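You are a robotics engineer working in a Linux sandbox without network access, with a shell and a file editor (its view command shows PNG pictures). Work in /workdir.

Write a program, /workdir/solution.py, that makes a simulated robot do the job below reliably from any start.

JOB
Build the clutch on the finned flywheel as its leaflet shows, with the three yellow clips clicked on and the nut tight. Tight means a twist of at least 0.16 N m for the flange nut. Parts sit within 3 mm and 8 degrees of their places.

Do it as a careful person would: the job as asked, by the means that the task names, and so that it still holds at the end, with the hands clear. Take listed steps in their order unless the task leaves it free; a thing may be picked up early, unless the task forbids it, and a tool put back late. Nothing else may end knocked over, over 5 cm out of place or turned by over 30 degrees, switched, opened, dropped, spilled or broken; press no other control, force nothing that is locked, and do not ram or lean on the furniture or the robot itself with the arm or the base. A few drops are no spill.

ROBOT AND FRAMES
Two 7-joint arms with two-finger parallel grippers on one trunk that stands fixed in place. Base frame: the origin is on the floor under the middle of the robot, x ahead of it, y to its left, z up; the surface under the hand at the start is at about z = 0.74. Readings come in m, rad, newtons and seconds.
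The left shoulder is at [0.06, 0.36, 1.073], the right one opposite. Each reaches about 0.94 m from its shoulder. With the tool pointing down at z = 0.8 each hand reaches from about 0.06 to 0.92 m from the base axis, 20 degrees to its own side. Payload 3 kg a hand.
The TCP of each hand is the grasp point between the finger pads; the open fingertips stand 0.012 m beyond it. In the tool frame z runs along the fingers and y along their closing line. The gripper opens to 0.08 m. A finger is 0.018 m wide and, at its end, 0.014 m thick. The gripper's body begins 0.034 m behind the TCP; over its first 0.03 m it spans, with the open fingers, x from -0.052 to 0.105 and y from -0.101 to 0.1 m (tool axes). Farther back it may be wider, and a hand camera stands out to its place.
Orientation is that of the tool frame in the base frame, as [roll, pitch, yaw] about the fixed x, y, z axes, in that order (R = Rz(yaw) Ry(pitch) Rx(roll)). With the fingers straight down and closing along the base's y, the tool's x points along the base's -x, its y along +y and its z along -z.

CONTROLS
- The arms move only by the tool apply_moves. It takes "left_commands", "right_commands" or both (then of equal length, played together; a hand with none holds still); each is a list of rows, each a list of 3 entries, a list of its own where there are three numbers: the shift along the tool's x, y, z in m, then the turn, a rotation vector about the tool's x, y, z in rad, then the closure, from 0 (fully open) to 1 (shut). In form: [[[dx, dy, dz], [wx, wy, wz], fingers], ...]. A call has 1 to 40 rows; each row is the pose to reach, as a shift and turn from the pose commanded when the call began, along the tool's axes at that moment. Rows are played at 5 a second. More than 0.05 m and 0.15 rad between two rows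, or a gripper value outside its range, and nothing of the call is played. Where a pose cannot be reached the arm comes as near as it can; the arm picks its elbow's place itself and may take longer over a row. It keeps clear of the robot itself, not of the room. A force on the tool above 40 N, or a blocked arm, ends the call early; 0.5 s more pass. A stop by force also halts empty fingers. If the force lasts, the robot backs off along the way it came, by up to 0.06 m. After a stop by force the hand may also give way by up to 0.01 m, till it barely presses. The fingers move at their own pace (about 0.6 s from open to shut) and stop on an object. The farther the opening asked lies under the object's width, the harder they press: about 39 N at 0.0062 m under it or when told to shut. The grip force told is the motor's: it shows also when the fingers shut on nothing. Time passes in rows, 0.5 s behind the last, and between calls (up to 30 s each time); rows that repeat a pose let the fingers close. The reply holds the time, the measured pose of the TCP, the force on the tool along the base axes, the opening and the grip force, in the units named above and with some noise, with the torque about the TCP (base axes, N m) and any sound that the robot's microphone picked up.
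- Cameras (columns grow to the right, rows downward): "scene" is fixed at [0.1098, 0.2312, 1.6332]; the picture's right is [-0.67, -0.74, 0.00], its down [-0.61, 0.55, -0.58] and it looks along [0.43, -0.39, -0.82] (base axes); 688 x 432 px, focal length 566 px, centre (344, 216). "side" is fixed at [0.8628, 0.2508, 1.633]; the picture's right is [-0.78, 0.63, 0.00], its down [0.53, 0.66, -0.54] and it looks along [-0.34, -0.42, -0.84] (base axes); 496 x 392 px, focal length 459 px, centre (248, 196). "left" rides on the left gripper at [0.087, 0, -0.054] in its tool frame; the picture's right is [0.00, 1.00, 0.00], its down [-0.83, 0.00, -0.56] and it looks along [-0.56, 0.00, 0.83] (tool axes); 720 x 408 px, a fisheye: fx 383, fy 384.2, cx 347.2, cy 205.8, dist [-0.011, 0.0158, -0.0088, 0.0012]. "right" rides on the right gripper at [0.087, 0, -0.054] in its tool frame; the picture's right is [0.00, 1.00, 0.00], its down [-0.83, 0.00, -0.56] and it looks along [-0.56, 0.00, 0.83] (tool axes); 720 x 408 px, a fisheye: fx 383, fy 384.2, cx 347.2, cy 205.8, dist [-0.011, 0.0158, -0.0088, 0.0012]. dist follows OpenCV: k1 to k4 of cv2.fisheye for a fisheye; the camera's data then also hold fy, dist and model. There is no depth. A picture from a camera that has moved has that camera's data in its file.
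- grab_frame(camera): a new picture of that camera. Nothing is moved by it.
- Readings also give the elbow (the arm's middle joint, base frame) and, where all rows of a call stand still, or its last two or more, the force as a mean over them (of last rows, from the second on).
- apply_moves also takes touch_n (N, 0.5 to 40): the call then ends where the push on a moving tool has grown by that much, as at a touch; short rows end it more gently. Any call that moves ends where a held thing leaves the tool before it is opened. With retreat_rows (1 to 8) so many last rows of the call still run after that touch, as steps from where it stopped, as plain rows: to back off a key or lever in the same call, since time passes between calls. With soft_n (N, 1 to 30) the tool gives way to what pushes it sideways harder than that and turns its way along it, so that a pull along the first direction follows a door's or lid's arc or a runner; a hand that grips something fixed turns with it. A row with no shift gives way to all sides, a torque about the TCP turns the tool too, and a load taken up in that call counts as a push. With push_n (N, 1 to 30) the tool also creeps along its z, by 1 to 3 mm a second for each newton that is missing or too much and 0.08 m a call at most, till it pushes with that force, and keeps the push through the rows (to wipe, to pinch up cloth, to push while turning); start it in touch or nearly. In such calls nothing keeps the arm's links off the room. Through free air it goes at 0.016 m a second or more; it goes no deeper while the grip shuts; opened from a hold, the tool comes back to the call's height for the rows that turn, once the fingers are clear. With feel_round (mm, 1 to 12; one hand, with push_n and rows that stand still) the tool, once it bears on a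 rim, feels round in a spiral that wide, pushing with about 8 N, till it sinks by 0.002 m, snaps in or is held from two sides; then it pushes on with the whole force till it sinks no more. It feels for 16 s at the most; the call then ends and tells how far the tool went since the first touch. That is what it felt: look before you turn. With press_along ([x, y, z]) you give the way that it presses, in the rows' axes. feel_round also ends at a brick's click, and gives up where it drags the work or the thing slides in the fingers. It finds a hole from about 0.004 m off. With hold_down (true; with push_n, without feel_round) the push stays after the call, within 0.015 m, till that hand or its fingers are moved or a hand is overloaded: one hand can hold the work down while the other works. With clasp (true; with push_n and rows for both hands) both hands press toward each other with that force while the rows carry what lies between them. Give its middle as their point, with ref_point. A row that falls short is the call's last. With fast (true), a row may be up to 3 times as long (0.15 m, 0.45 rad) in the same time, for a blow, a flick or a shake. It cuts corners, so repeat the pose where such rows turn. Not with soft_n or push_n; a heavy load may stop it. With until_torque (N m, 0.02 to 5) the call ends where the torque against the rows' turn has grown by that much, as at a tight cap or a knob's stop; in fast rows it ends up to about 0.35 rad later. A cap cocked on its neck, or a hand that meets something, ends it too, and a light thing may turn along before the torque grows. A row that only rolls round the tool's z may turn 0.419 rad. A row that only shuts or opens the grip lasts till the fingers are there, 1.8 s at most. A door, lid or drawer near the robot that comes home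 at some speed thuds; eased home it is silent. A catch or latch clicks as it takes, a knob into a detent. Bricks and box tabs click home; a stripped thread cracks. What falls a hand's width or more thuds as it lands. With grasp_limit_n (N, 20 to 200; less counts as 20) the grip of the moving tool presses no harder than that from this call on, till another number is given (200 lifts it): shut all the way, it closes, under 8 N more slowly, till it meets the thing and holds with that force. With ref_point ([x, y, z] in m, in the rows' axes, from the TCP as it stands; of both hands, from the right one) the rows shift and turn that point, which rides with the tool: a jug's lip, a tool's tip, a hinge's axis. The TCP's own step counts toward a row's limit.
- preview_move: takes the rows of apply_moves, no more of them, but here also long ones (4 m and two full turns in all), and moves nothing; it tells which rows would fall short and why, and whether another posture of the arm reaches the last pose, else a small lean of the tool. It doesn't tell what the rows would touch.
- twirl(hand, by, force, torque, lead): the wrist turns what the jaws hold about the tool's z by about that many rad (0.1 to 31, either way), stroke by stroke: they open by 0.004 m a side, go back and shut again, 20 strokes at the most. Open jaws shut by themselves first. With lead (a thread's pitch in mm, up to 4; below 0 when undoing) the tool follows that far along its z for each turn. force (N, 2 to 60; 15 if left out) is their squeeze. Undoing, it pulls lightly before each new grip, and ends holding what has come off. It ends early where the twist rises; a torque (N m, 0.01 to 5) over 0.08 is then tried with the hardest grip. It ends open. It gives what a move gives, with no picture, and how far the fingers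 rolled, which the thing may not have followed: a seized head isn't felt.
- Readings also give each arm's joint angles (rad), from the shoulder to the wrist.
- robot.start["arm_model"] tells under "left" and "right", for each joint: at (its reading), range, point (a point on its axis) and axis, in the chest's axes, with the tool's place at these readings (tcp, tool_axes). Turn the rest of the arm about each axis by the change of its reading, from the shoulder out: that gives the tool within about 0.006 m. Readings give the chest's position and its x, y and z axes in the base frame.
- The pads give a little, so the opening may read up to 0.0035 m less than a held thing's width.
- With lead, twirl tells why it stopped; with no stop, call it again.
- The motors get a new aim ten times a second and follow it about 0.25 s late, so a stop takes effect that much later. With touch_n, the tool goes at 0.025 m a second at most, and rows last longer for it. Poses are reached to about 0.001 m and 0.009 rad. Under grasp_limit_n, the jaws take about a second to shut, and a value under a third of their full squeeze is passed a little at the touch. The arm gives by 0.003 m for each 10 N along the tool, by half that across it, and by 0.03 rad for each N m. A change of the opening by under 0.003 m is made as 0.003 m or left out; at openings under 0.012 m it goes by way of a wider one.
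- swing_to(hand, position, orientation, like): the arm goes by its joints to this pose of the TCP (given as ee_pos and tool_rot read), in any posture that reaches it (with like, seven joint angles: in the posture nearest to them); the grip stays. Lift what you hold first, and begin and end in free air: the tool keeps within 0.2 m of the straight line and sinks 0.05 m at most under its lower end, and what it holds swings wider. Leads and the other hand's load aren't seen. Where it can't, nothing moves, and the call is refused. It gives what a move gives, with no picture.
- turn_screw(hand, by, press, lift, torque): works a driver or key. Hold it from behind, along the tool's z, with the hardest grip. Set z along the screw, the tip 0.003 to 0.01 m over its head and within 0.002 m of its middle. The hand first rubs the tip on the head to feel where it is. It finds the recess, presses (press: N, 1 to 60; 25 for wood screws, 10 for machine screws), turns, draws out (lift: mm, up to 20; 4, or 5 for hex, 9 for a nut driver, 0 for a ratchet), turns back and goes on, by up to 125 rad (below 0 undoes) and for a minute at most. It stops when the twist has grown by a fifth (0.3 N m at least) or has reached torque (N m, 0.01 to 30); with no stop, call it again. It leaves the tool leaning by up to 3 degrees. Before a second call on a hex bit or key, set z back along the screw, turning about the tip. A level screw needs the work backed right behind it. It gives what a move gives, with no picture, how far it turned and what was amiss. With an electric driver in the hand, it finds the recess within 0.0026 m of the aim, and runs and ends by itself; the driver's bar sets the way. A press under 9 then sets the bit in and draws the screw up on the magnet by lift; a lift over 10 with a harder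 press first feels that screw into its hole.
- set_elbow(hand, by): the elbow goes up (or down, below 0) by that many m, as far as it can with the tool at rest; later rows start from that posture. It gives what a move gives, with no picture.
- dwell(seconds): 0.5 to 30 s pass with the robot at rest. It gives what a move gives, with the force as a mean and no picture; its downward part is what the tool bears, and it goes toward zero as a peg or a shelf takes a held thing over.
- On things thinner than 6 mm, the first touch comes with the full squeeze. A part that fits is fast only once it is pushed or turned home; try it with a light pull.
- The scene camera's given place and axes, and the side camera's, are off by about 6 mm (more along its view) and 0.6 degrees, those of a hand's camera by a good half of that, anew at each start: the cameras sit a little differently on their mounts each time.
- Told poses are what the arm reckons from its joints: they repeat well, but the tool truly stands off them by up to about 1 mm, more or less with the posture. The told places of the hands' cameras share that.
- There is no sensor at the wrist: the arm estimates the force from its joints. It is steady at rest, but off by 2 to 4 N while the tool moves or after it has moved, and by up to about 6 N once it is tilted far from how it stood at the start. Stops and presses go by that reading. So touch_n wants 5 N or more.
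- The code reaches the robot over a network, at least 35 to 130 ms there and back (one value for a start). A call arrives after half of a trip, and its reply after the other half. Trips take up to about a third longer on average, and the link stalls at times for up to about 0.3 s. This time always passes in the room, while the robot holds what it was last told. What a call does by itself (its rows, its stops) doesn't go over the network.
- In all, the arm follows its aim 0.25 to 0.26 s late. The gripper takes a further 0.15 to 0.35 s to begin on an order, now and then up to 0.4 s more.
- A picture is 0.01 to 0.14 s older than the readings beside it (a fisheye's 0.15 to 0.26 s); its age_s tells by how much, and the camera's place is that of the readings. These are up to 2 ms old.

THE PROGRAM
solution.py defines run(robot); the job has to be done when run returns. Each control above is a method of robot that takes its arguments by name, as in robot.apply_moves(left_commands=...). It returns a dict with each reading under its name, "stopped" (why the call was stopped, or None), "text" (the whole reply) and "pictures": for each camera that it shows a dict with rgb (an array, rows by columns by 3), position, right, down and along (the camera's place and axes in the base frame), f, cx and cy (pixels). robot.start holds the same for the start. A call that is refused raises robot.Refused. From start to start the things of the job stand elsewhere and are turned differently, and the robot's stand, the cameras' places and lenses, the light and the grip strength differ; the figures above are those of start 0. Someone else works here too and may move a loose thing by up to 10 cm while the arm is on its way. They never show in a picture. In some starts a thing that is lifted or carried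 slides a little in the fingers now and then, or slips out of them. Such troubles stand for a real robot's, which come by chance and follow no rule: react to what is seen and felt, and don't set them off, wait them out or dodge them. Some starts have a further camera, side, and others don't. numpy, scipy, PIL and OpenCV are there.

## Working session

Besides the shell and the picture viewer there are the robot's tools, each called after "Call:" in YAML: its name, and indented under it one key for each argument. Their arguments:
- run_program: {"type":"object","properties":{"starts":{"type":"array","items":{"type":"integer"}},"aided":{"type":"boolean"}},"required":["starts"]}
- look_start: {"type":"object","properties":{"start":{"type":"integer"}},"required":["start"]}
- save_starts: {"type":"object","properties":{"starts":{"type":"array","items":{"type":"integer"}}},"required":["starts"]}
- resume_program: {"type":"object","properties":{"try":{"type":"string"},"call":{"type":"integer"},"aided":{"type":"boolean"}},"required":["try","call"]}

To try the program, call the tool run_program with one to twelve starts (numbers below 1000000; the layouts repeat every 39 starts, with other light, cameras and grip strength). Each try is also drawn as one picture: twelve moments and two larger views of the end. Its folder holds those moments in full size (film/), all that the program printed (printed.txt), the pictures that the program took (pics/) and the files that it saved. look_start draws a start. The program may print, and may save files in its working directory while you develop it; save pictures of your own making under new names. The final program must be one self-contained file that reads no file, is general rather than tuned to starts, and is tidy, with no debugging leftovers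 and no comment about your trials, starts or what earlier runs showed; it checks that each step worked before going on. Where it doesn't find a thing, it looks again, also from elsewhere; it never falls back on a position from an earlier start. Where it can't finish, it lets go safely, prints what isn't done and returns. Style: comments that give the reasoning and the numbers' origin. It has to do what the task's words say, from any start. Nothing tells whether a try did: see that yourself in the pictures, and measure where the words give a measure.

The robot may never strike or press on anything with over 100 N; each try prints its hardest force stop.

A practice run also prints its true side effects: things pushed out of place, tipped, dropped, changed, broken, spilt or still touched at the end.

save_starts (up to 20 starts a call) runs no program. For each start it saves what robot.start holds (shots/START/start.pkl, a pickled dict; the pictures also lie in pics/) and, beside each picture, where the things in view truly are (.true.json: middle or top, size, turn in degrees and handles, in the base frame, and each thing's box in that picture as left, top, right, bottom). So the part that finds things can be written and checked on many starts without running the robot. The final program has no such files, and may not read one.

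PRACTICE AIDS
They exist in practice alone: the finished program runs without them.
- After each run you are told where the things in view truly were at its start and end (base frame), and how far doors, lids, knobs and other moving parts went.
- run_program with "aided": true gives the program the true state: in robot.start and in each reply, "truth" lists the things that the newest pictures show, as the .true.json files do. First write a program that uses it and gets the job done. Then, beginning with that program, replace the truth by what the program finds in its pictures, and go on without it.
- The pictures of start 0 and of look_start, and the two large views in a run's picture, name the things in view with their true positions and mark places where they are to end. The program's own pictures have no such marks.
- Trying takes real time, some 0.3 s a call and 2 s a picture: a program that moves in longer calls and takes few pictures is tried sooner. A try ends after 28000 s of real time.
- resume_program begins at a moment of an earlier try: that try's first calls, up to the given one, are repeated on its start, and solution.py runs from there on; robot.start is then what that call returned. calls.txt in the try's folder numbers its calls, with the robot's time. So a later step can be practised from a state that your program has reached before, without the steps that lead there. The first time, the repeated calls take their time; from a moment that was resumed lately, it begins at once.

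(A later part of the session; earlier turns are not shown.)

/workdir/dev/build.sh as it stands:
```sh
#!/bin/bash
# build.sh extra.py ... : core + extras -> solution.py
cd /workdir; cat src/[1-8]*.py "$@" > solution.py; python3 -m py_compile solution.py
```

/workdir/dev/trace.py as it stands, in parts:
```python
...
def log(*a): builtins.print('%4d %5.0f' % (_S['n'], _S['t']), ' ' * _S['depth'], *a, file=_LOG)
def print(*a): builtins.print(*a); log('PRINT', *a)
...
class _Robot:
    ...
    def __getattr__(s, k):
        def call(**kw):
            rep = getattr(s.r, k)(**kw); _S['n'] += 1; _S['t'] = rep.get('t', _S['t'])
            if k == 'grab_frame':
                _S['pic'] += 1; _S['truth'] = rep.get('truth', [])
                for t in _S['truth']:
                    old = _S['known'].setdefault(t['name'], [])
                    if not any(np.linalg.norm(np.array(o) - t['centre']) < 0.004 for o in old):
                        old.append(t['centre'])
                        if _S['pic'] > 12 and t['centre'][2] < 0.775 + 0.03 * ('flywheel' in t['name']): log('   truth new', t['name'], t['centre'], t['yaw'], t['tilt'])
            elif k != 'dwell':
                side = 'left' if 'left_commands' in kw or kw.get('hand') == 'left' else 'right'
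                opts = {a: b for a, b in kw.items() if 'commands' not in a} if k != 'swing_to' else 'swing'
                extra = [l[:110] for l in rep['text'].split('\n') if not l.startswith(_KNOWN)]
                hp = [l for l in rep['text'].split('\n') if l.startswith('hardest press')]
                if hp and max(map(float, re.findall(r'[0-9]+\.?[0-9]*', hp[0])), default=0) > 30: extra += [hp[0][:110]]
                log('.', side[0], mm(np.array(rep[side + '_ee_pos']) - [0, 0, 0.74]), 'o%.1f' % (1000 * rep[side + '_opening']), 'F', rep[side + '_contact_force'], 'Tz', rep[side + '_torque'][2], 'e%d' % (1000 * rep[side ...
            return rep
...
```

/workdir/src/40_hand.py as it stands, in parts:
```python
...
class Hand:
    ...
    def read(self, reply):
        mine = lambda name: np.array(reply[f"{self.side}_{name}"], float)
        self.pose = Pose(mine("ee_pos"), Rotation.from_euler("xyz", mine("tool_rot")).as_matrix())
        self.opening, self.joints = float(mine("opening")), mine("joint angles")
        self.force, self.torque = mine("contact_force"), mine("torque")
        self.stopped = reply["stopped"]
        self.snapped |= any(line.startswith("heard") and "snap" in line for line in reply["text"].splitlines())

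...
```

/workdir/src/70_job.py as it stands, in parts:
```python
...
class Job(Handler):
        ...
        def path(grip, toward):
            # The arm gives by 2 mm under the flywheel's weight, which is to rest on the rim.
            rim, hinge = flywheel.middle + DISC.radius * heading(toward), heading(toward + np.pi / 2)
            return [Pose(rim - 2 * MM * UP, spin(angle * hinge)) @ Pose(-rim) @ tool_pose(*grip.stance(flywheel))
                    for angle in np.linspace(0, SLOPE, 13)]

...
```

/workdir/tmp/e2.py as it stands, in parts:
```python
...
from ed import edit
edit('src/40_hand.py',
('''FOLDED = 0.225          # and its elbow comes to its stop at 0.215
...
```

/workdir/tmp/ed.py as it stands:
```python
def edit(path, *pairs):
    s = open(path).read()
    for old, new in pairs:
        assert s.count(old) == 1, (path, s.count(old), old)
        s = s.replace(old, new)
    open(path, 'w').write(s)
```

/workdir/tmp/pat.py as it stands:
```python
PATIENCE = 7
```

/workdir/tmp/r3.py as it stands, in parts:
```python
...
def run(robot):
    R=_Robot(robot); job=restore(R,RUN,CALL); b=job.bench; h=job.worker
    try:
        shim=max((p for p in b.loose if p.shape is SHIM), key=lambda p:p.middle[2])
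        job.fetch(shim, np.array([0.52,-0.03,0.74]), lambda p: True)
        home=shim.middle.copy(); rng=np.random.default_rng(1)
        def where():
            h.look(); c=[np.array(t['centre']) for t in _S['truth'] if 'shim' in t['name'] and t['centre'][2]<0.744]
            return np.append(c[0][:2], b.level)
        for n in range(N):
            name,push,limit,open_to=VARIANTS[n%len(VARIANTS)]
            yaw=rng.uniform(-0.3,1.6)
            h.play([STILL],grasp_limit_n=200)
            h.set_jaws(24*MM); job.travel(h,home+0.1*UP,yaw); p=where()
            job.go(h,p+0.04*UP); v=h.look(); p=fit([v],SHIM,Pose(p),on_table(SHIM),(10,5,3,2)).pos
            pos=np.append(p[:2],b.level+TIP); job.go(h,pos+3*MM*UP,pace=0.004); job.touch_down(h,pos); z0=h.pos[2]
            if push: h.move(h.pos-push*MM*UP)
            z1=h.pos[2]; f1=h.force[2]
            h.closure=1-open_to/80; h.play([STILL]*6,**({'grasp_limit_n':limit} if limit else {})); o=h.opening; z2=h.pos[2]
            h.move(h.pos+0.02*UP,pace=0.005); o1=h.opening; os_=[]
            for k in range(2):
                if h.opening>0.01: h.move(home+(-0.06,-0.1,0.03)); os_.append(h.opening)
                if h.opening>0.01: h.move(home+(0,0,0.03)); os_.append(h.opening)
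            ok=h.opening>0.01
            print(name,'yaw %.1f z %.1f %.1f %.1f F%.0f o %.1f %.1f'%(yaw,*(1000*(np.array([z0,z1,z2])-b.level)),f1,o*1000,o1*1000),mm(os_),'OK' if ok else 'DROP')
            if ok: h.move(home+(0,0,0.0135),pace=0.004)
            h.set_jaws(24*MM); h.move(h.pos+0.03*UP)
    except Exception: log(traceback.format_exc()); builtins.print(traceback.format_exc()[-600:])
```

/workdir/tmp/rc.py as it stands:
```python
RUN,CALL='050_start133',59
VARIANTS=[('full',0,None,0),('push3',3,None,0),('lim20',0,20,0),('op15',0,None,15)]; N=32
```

Call:
resume_program:
  try: "050_start133"
  call: 59
  aided: true

```text
start 133: the program ran to its end; ended at 116 s after 23 calls; force stops 0; side effects: none; picture: runs/052_start133/film.png
truly, at the start (base frame, m): finned flywheel middle [0.624, -0.105, 0.776], turned 78.0 degrees; copper shim middle [0.695, 0.086, 0.756], turned -90.0 degrees; clutch shoe middle [0.602, 0.03, 0.746], turned 125.0 degrees; copper shim middle [0.697, 0.054, 0.747], turned -90.0 degrees; clutch shoe middle [0.628, 0.128, 0.746], turned 78.0 degrees; copper shim middle [0.696, 0.009, 0.747], turned -82.0 degrees; clutch shoe middle [0.634, -0.209, 0.746], turned 95.0 degrees; bronze bush middle [0.735, -0.262, 0.756], turned -123.0 degrees; clutch drum middle [0.873, -0.415, 0.76], turned 120.0 degrees; pivot clip middle [0.686, -0.301, 0.744], turned 28.0 degrees; pivot clip middle [0.841, -0.094, 0.744], turned -50.0 degrees; pivot clip middle [0.769, -0.175, 0.744], turned -69.0 degrees; flange nut middle [0.663, -0.365, 0.747], turned 90.0 degrees; valve cap middle [0.695, 0.281, 0.751], turned -90.0 degrees
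truly, at the end (base frame, m): finned flywheel middle [0.624, -0.105, 0.776], turned 78.0 degrees; copper shim middle [0.526, -0.034, 0.741], turned -120.0 degrees; clutch shoe middle [0.602, 0.03, 0.746], turned 125.0 degrees; copper shim middle [0.697, 0.054, 0.747], turned -90.0 degrees; clutch shoe middle [0.628, 0.128, 0.746], turned 78.0 degrees; copper shim middle [0.696, 0.009, 0.747], turned -82.0 degrees; clutch shoe middle [0.634, -0.209, 0.746], turned 95.0 degrees; bronze bush middle [0.735, -0.262, 0.756], turned -123.0 degrees; clutch drum middle [0.873, -0.415, 0.76], turned 120.0 degrees; pivot clip middle [0.686, -0.301, 0.744], turned 28.0 degrees; pivot clip middle [0.841, -0.094, 0.744], turned -50.0 degrees; pivot clip middle [0.769, -0.175, 0.744], turned -69.0 degrees; flange nut middle [0.663, -0.365, 0.747], turned 90.0 degrees; valve cap middle [0.695, 0.281, 0.751], turned -90.0 degrees; valve cap middle [0.695, 0.353, 0.751], turned -90.0 degrees; inlet strainer middle [0.78, 0.32, 0.766], turned -90.0 degrees
Traceback (most recent call last):
  File "solution.py", line 2440, in run
    h.set_jaws(24*MM); job.travel(h,home+0.1*UP,yaw); p=where()
                       ~~~~~~~~~~^^^^^^^^^^^^^^^^^^^
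  File "solution.py", line 1577, in travel
    self.check(hand, stance[0])
    ~~~~~~~~~~^^^^^^^^^^^^^^^^^
  File "solution.py", line 1523, in check
    raise Trouble(f"the {hand.side} hand did not get where it was sent")
<run_path>.Trouble: the right hand did not get where it was sent
```

```bash
cd /workdir && tail -n 22 runs/052_start133/log.txt | cut -c1-330
```

```text
  15   103    . l [689.7  87.1  39.1] o15.8 F [0.6, 0.5, 0.1] Tz -0.11 e247  
  15   103   put_down shim
  16   106     . l [521.2 -32.   23.6] o15.8 F [0.9, 0.8, -0.3] Tz 0.0 e209  
  16   106    carry -> True
  17   107    . l [521.1 -31.6  12.4] o15.8 F [1.1, 0.7, 1.1] Tz 0.0 e206 {'touch_n': 6} 
  18   108    . l [521.  -31.6  12.4] o23.8 F [0.8, 0.7, 0.8] Tz 0.04 e206  
  19   110    . l [522.  -32.4 100.3] o23.8 F [0.5, 0.8, 0.5] Tz -0.1 e231  
  20   111  . r [ 379.8 -359.8  309.8] o80.1 F [0.2, 2.1, -1.4] Tz -0.04 e-359 {'grasp_limit_n': 200} 
  21   113  . r [ 379.8 -359.8  309.8] o24.0 F [-0.1, 2.0, -1.4] Tz -0.03 e-359  
  21   113  route -> (1, True)
  22   116  . r [ 456.9 -178.7  195.1] o24.0 F [0.3, -0.2, -3.0] Tz 0.05 e-333  ['right hand out of reach, approached as far as the arm can: row 12 (row 12: the arm would meet the other arm; s']
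  22   116  Traceback (most recent call last):
  File "solution.py", line 2440, in run
    h.set_jaws(24*MM); job.travel(h,home+0.1*UP,yaw); p=where()
                       ~~~~~~~~~~^^^^^^^^^^^^^^^^^^^
  File "solution.py", line 1577, in travel
    self.check(hand, stance[0])
    ~~~~~~~~~~^^^^^^^^^^^^^^^^^
  File "solution.py", line 1523, in check
    raise Trouble(f"the {hand.side} hand did not get where it was sent")
<run_path>.Trouble: the right hand did not get where it was sent
```

```bash
cd /workdir && sed -i 's/        home=shim.middle.copy()/        job.use(h); home=shim.middle.copy()/' tmp/r3.py && dev/build.sh dev/trace.py tmp/pat.py tmp/rc.py tmp/r3.py
```

```text
(no output)
```

Call:
resume_program:
  try: "050_start133"
  call: 59
  aided: true

```text
start 133: the program ran to its end; ended at 966 s after 639 calls; force stops 0; side effects: none; picture: runs/053_start133/film.png
truly, at the start (base frame, m): finned flywheel middle [0.624, -0.105, 0.776], turned 78.0 degrees; copper shim middle [0.695, 0.086, 0.756], turned -90.0 degrees; clutch shoe middle [0.602, 0.03, 0.746], turned 125.0 degrees; copper shim middle [0.697, 0.054, 0.747], turned -90.0 degrees; clutch shoe middle [0.628, 0.128, 0.746], turned 78.0 degrees; copper shim middle [0.696, 0.009, 0.747], turned -82.0 degrees; clutch shoe middle [0.634, -0.209, 0.746], turned 95.0 degrees; bronze bush middle [0.735, -0.262, 0.756], turned -123.0 degrees; clutch drum middle [0.873, -0.415, 0.76], turned 120.0 degrees; pivot clip middle [0.686, -0.301, 0.744], turned 28.0 degrees; pivot clip middle [0.841, -0.094, 0.744], turned -50.0 degrees; pivot clip middle [0.769, -0.175, 0.744], turned -69.0 degrees; flange nut middle [0.663, -0.365, 0.747], turned 90.0 degrees; valve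 cap middle [0.695, 0.281, 0.751], turned -90.0 degrees
truly, at the end (base frame, m): finned flywheel middle [0.624, -0.105, 0.776], turned 78.0 degrees; copper shim middle [0.519, -0.03, 0.741], turned -162.0 degrees; clutch shoe middle [0.602, 0.03, 0.746], turned 125.0 degrees; copper shim middle [0.697, 0.054, 0.747], turned -90.0 degrees; clutch shoe middle [0.628, 0.128, 0.746], turned 78.0 degrees; copper shim middle [0.696, 0.009, 0.747], turned -82.0 degrees; clutch shoe middle [0.634, -0.209, 0.746], turned 95.0 degrees; bronze bush middle [0.735, -0.262, 0.756], turned -123.0 degrees; clutch drum middle [0.873, -0.415, 0.76], turned 120.0 degrees; pivot clip middle [0.686, -0.301, 0.744], turned 28.0 degrees; pivot clip middle [0.841, -0.094, 0.744], turned -50.0 degrees; pivot clip middle [0.769, -0.175, 0.744], turned -69.0 degrees; flange nut middle [0.663, -0.365, 0.747], turned 90.0 degrees; valve cap middle [0.695, 0.281, 0.751], turned -90.0 degrees; valve cap middle [0.695, 0.353, 0.751], turned -90.0 degrees; valve cap middle [0.695, 0.425, 0.751], turned -90.0 degrees
full yaw 0.7 z 12.6 12.6 12.6 F-1 o 14.7 0.0 [] DROP
push3 yaw 1.5 z 12.5 12.4 12.4 F4 o 14.7 14.7 [14.7 14.7 14.7 14.7] OK
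lim20 yaw -0.0 z 12.5 12.5 12.5 F-0 o 15.2 15.2 [15.2  2.2] DROP
op15 yaw 1.5 z 12.3 12.3 12.3 F-2 o 14.7 14.7 [14.7 14.7 14.7 14.7] OK
full yaw 0.3 z 12.4 12.4 12.4 F-1 o 15.8 15.8 [15.8 15.8 15.8 15.8] OK
push3 yaw 0.5 z 12.4 12.4 12.4 F5 o 15.0 15.0 [15. 15. 15. 15.] OK
lim20 yaw 1.3 z 12.4 12.4 12.4 F0 o 15.2 15.2 [15.2 15.2 15.2 15.2] OK
op15 yaw 0.5 z 12.5 12.5 12.5 F1 o 14.7 14.7 [14.7 14.7 14.7 14.7] OK
full yaw 0.7 z 12.6 12.6 12.6 F-1 o 15.0 15.0 [15. 15. 15. 15.] OK
push3 yaw -0.2 z 12.7 12.6 12.4 F6 o 14.7 14.7 [14.7 14.7 14.7 14.7] OK
lim20 yaw 1.1 z 12.3 12.3 12.3 F-0 o 15.2 15.2 [15.2 15.2 15.2 15.2] OK
op15 yaw 0.7 z 12.3 12.3 12.3 F-0 o 14.7 14.7 [14.7 14.7 14.7 14.7] OK
full yaw 0.3 z 12.2 12.2 12.2 F-1 o 15.8 15.8 [15.8 15.8 15.8 15.8] OK
push3 yaw 1.2 z 12.4 12.4 12.3 F6 o 15.0 15.0 [15. 15. 15. 15.] OK
lim20 yaw 0.3 z 12.4 12.4 12.5 F0 o 15.2 2.2 [] DROP
op15 yaw 0.6 z 12.5 12.5 12.5 F-2 o 14.7 15.4 [15.4 15.4 15.4 15.4] OK
full yaw -0.0 z 12.6 12.6 12.6 F-0 o 14.7 0.0 [] DROP
push3 yaw 0.5 z 12.5 12.5 12.7 F8 o 15.0 15.0 [15. 15. 15. 15.] OK
lim20 yaw 0.1 z 12.8 12.8 12.8 F2 o 15.2 3.1 [] DROP
op15 yaw 0.2 z 12.3 12.3 12.3 F1 o 14.7 14.7 [14.7 14.7 14.7 14.7] OK
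full yaw 1.1 z 12.8 12.8 12.8 F0 o 14.7 14.7 [14.7 14.7 14.7 14.7] OK
push3 yaw 0.2 z 12.2 12.2 12.2 F4 o 14.7 14.7 [14.7 14.7 14.7 14.7] OK
lim20 yaw 0.6 z 12.7 12.7 12.7 F-0 o 15.2 15.2 [15.2 15.2 15.2 15.2] OK
op15 yaw 1.6 z 12.3 12.3 12.3 F-2 o 14.7 14.7 [14.7 14.7 14.7 14.7] OK
full yaw 1.5 z 12.5 12.5 12.5 F-1 o 14.7 0.0 [] DROP
push3 yaw 1.1 z 12.5 12.4 12.2 F8 o 15.8 15.8 [15.8 15.8 15.8 15.8] OK
lim20 yaw 0.7 z 12.3 12.3 12.3 F-3 o 15.2 15.2 [15.2 15.2 15.2 15.2] OK
op15 yaw 0.2 z 12.6 12.6 12.5 F-1 o 14.7 14.7 [14.7 14.7 14.7 14.7] OK
full yaw 0.0 z 12.5 12.5 12.5 F0 o 14.7 14.7 [14.7 14.7 14.7 14.7] OK
push3 yaw 1.5 z 12.4 12.4 12.4 F4 o 14.7 14.7 [14.7 14.7 14.7 14.7] OK
lim20 yaw 0.7 z 12.4 12.4 12.4 F-2 o 15.2 15.2 [15.2 15.2 15.2 15.2] OK
op15 yaw -0.1 z 12.4 12.4 12.4 F-2 o 14.7 14.7 [14.7 14.7 14.7 14.7] OK
```

```bash
cd /workdir && python3 - <<'EOF'
import sys; sys.path.insert(0,'tmp')
from ed import edit
edit('src/40_hand.py', ('''        self.force, self.torque = mine("contact_force"), mine("torque")
''','''        self.force, self.torque, self.squeeze = mine("contact_force"), mine("torque"), float(mine("grasp_force"))
'''))
edit('dev/trace.py', ("'o%.1f' % (1000 * rep[side + '_opening']),", "'o%.1f g%.0f' % (1000 * rep[side + '_opening'], rep[side + '_grasp_force']),"))
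edit('tmp/r3.py', ("ok=h.opening>0.01\n", "ok=h.opening>0.01 and not lost[0]; lost[0]=0\n"),
 ("print(name,'yaw", "print(name,'g%.0f'%h.squeeze,'o%.1f'%(o*1000),'OK' if ok else 'DROP'); log(name,'yaw"),
 ("        def where():", "        lost=[0]; rd=h.read\n        def read(rep):\n            rd(rep); lost[0]+='left the tool' in rep['text']\n        h.read=read\n        def where():"))
EOF
cat > tmp/rc.py <<'EOF'
RUN,CALL='050_start133',59
VARIANTS=[('push3',3,None,0),('push3op15',3,None,15),('push3op14',3,None,14)]; N=60
EOF
dev/build.sh dev/trace.py tmp/pat.py tmp/rc.py tmp/r3.py
```

```text
(no output)
```

Call:
resume_program:
  try: "050_start133"
  call: 59
  aided: true

```text
start 133: the program ran to its end; ended at 1825 s after 1261 calls; force stops 1, the hardest at 40 N; side effects: none; picture: runs/054_start133/film.png
truly, at the start (base frame, m): finned flywheel middle [0.624, -0.105, 0.776], turned 78.0 degrees; copper shim middle [0.695, 0.086, 0.756], turned -90.0 degrees; clutch shoe middle [0.602, 0.03, 0.746], turned 125.0 degrees; copper shim middle [0.697, 0.054, 0.747], turned -90.0 degrees; clutch shoe middle [0.628, 0.128, 0.746], turned 78.0 degrees; copper shim middle [0.696, 0.009, 0.747], turned -82.0 degrees; clutch shoe middle [0.634, -0.209, 0.746], turned 95.0 degrees; bronze bush middle [0.735, -0.262, 0.756], turned -123.0 degrees; clutch drum middle [0.873, -0.415, 0.76], turned 120.0 degrees; pivot clip middle [0.686, -0.301, 0.744], turned 28.0 degrees; pivot clip middle [0.841, -0.094, 0.744], turned -50.0 degrees; pivot clip middle [0.769, -0.175, 0.744], turned -69.0 degrees; flange nut middle [0.663, -0.365, 0.747], turned 90.0 degrees; valve cap middle [0.695, 0.281, 0.751], turned -90.0 degrees
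truly, at the end (base frame, m): finned flywheel middle [0.624, -0.105, 0.776], turned 78.0 degrees; copper shim middle [0.52, -0.03, 0.741], turned -124.0 degrees; clutch shoe middle [0.602, 0.03, 0.746], turned 125.0 degrees; copper shim middle [0.697, 0.054, 0.747], turned -90.0 degrees; clutch shoe middle [0.628, 0.128, 0.746], turned 78.0 degrees; copper shim middle [0.696, 0.009, 0.747], turned -82.0 degrees; clutch shoe middle [0.634, -0.209, 0.746], turned 95.0 degrees; bronze bush middle [0.735, -0.262, 0.756], turned -123.0 degrees; clutch drum middle [0.873, -0.415, 0.76], turned 120.0 degrees; pivot clip middle [0.686, -0.301, 0.744], turned 28.0 degrees; pivot clip middle [0.841, -0.094, 0.744], turned -50.0 degrees; pivot clip middle [0.769, -0.175, 0.744], turned -69.0 degrees; flange nut middle [0.663, -0.365, 0.747], turned 90.0 degrees; valve cap middle [0.695, 0.281, 0.751], turned -90.0 degrees; valve cap middle [0.695, 0.353, 0.751], turned -90.0 degrees; inlet strainer middle [0.78, 0.32, 0.766], turned -90.0 degrees
push3 g34 o14.7 OK
push3op15 g33 o14.7 DROP
push3op14 g20 o15.2 OK
push3 g33 o14.7 OK
push3op15 g18 o16.1 OK
push3op14 g19 o15.2 OK
push3 g33 o14.7 OK
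push3op15 g33 o14.7 DROP
push3op14 g19 o15.2 OK
push3 g33 o14.7 OK
push3op15 g33 o14.7 DROP
push3op14 g19 o16.1 OK
push3 g32 o14.7 OK
push3op15 g32 o14.7 DROP
push3op14 g19 o15.2 OK
push3 g33 o14.7 OK
push3op15 g33 o14.7 DROP
push3op14 g20 o15.2 OK
push3 g32 o15.8 OK
push3op15 g33 o14.7 DROP
push3op14 g20 o15.2 OK
push3 g33 o14.7 OK
push3op15 g18 o16.5 OK
push3op14 g19 o15.2 OK
push3 g33 o14.7 OK
push3op15 g18 o16.1 OK
push3op14 g20 o15.2 OK
push3 g33 o15.0 OK
push3op15 g33 o14.7 DROP
push3op14 g20 o15.2 OK
push3 g33 o15.0 OK
push3op15 g33 o14.7 DROP
push3op14 g19 o15.2 OK
push3 g32 o15.0 OK
push3op15 g33 o14.7 DROP
push3op14 g19 o15.2 OK
push3 g33 o14.7 OK
push3op15 g33 o14.7 DROP
push3op14 g20 o15.2 OK
push3 g33 o14.7 OK
push3op15 g33 o14.7 DROP
push3op14 g19 o16.1 OK
push3 g34 o14.7 OK
push3op15 g33 o14.7 DROP
push3op14 g20 o15.2 OK
push3 g33 o14.7 OK
push3op15 g33 o14.7 DROP
push3op14 g19 o16.1 OK
push3 g33 o14.7 OK
push3op15 g33 o14.7 DROP
push3op14 g17 o15.2 OK
push3 g32 o15.0 OK
push3op15 g18 o16.1 OK
push3op14 g20 o15.2 OK
push3 g33 o15.8 OK
push3op15 g33 o14.7 DROP
push3op14 g20 o15.2 OK
push3 g33 o14.7 OK
push3op15 g33 o14.7 DROP
push3op14 g19 o15.2 OK
```

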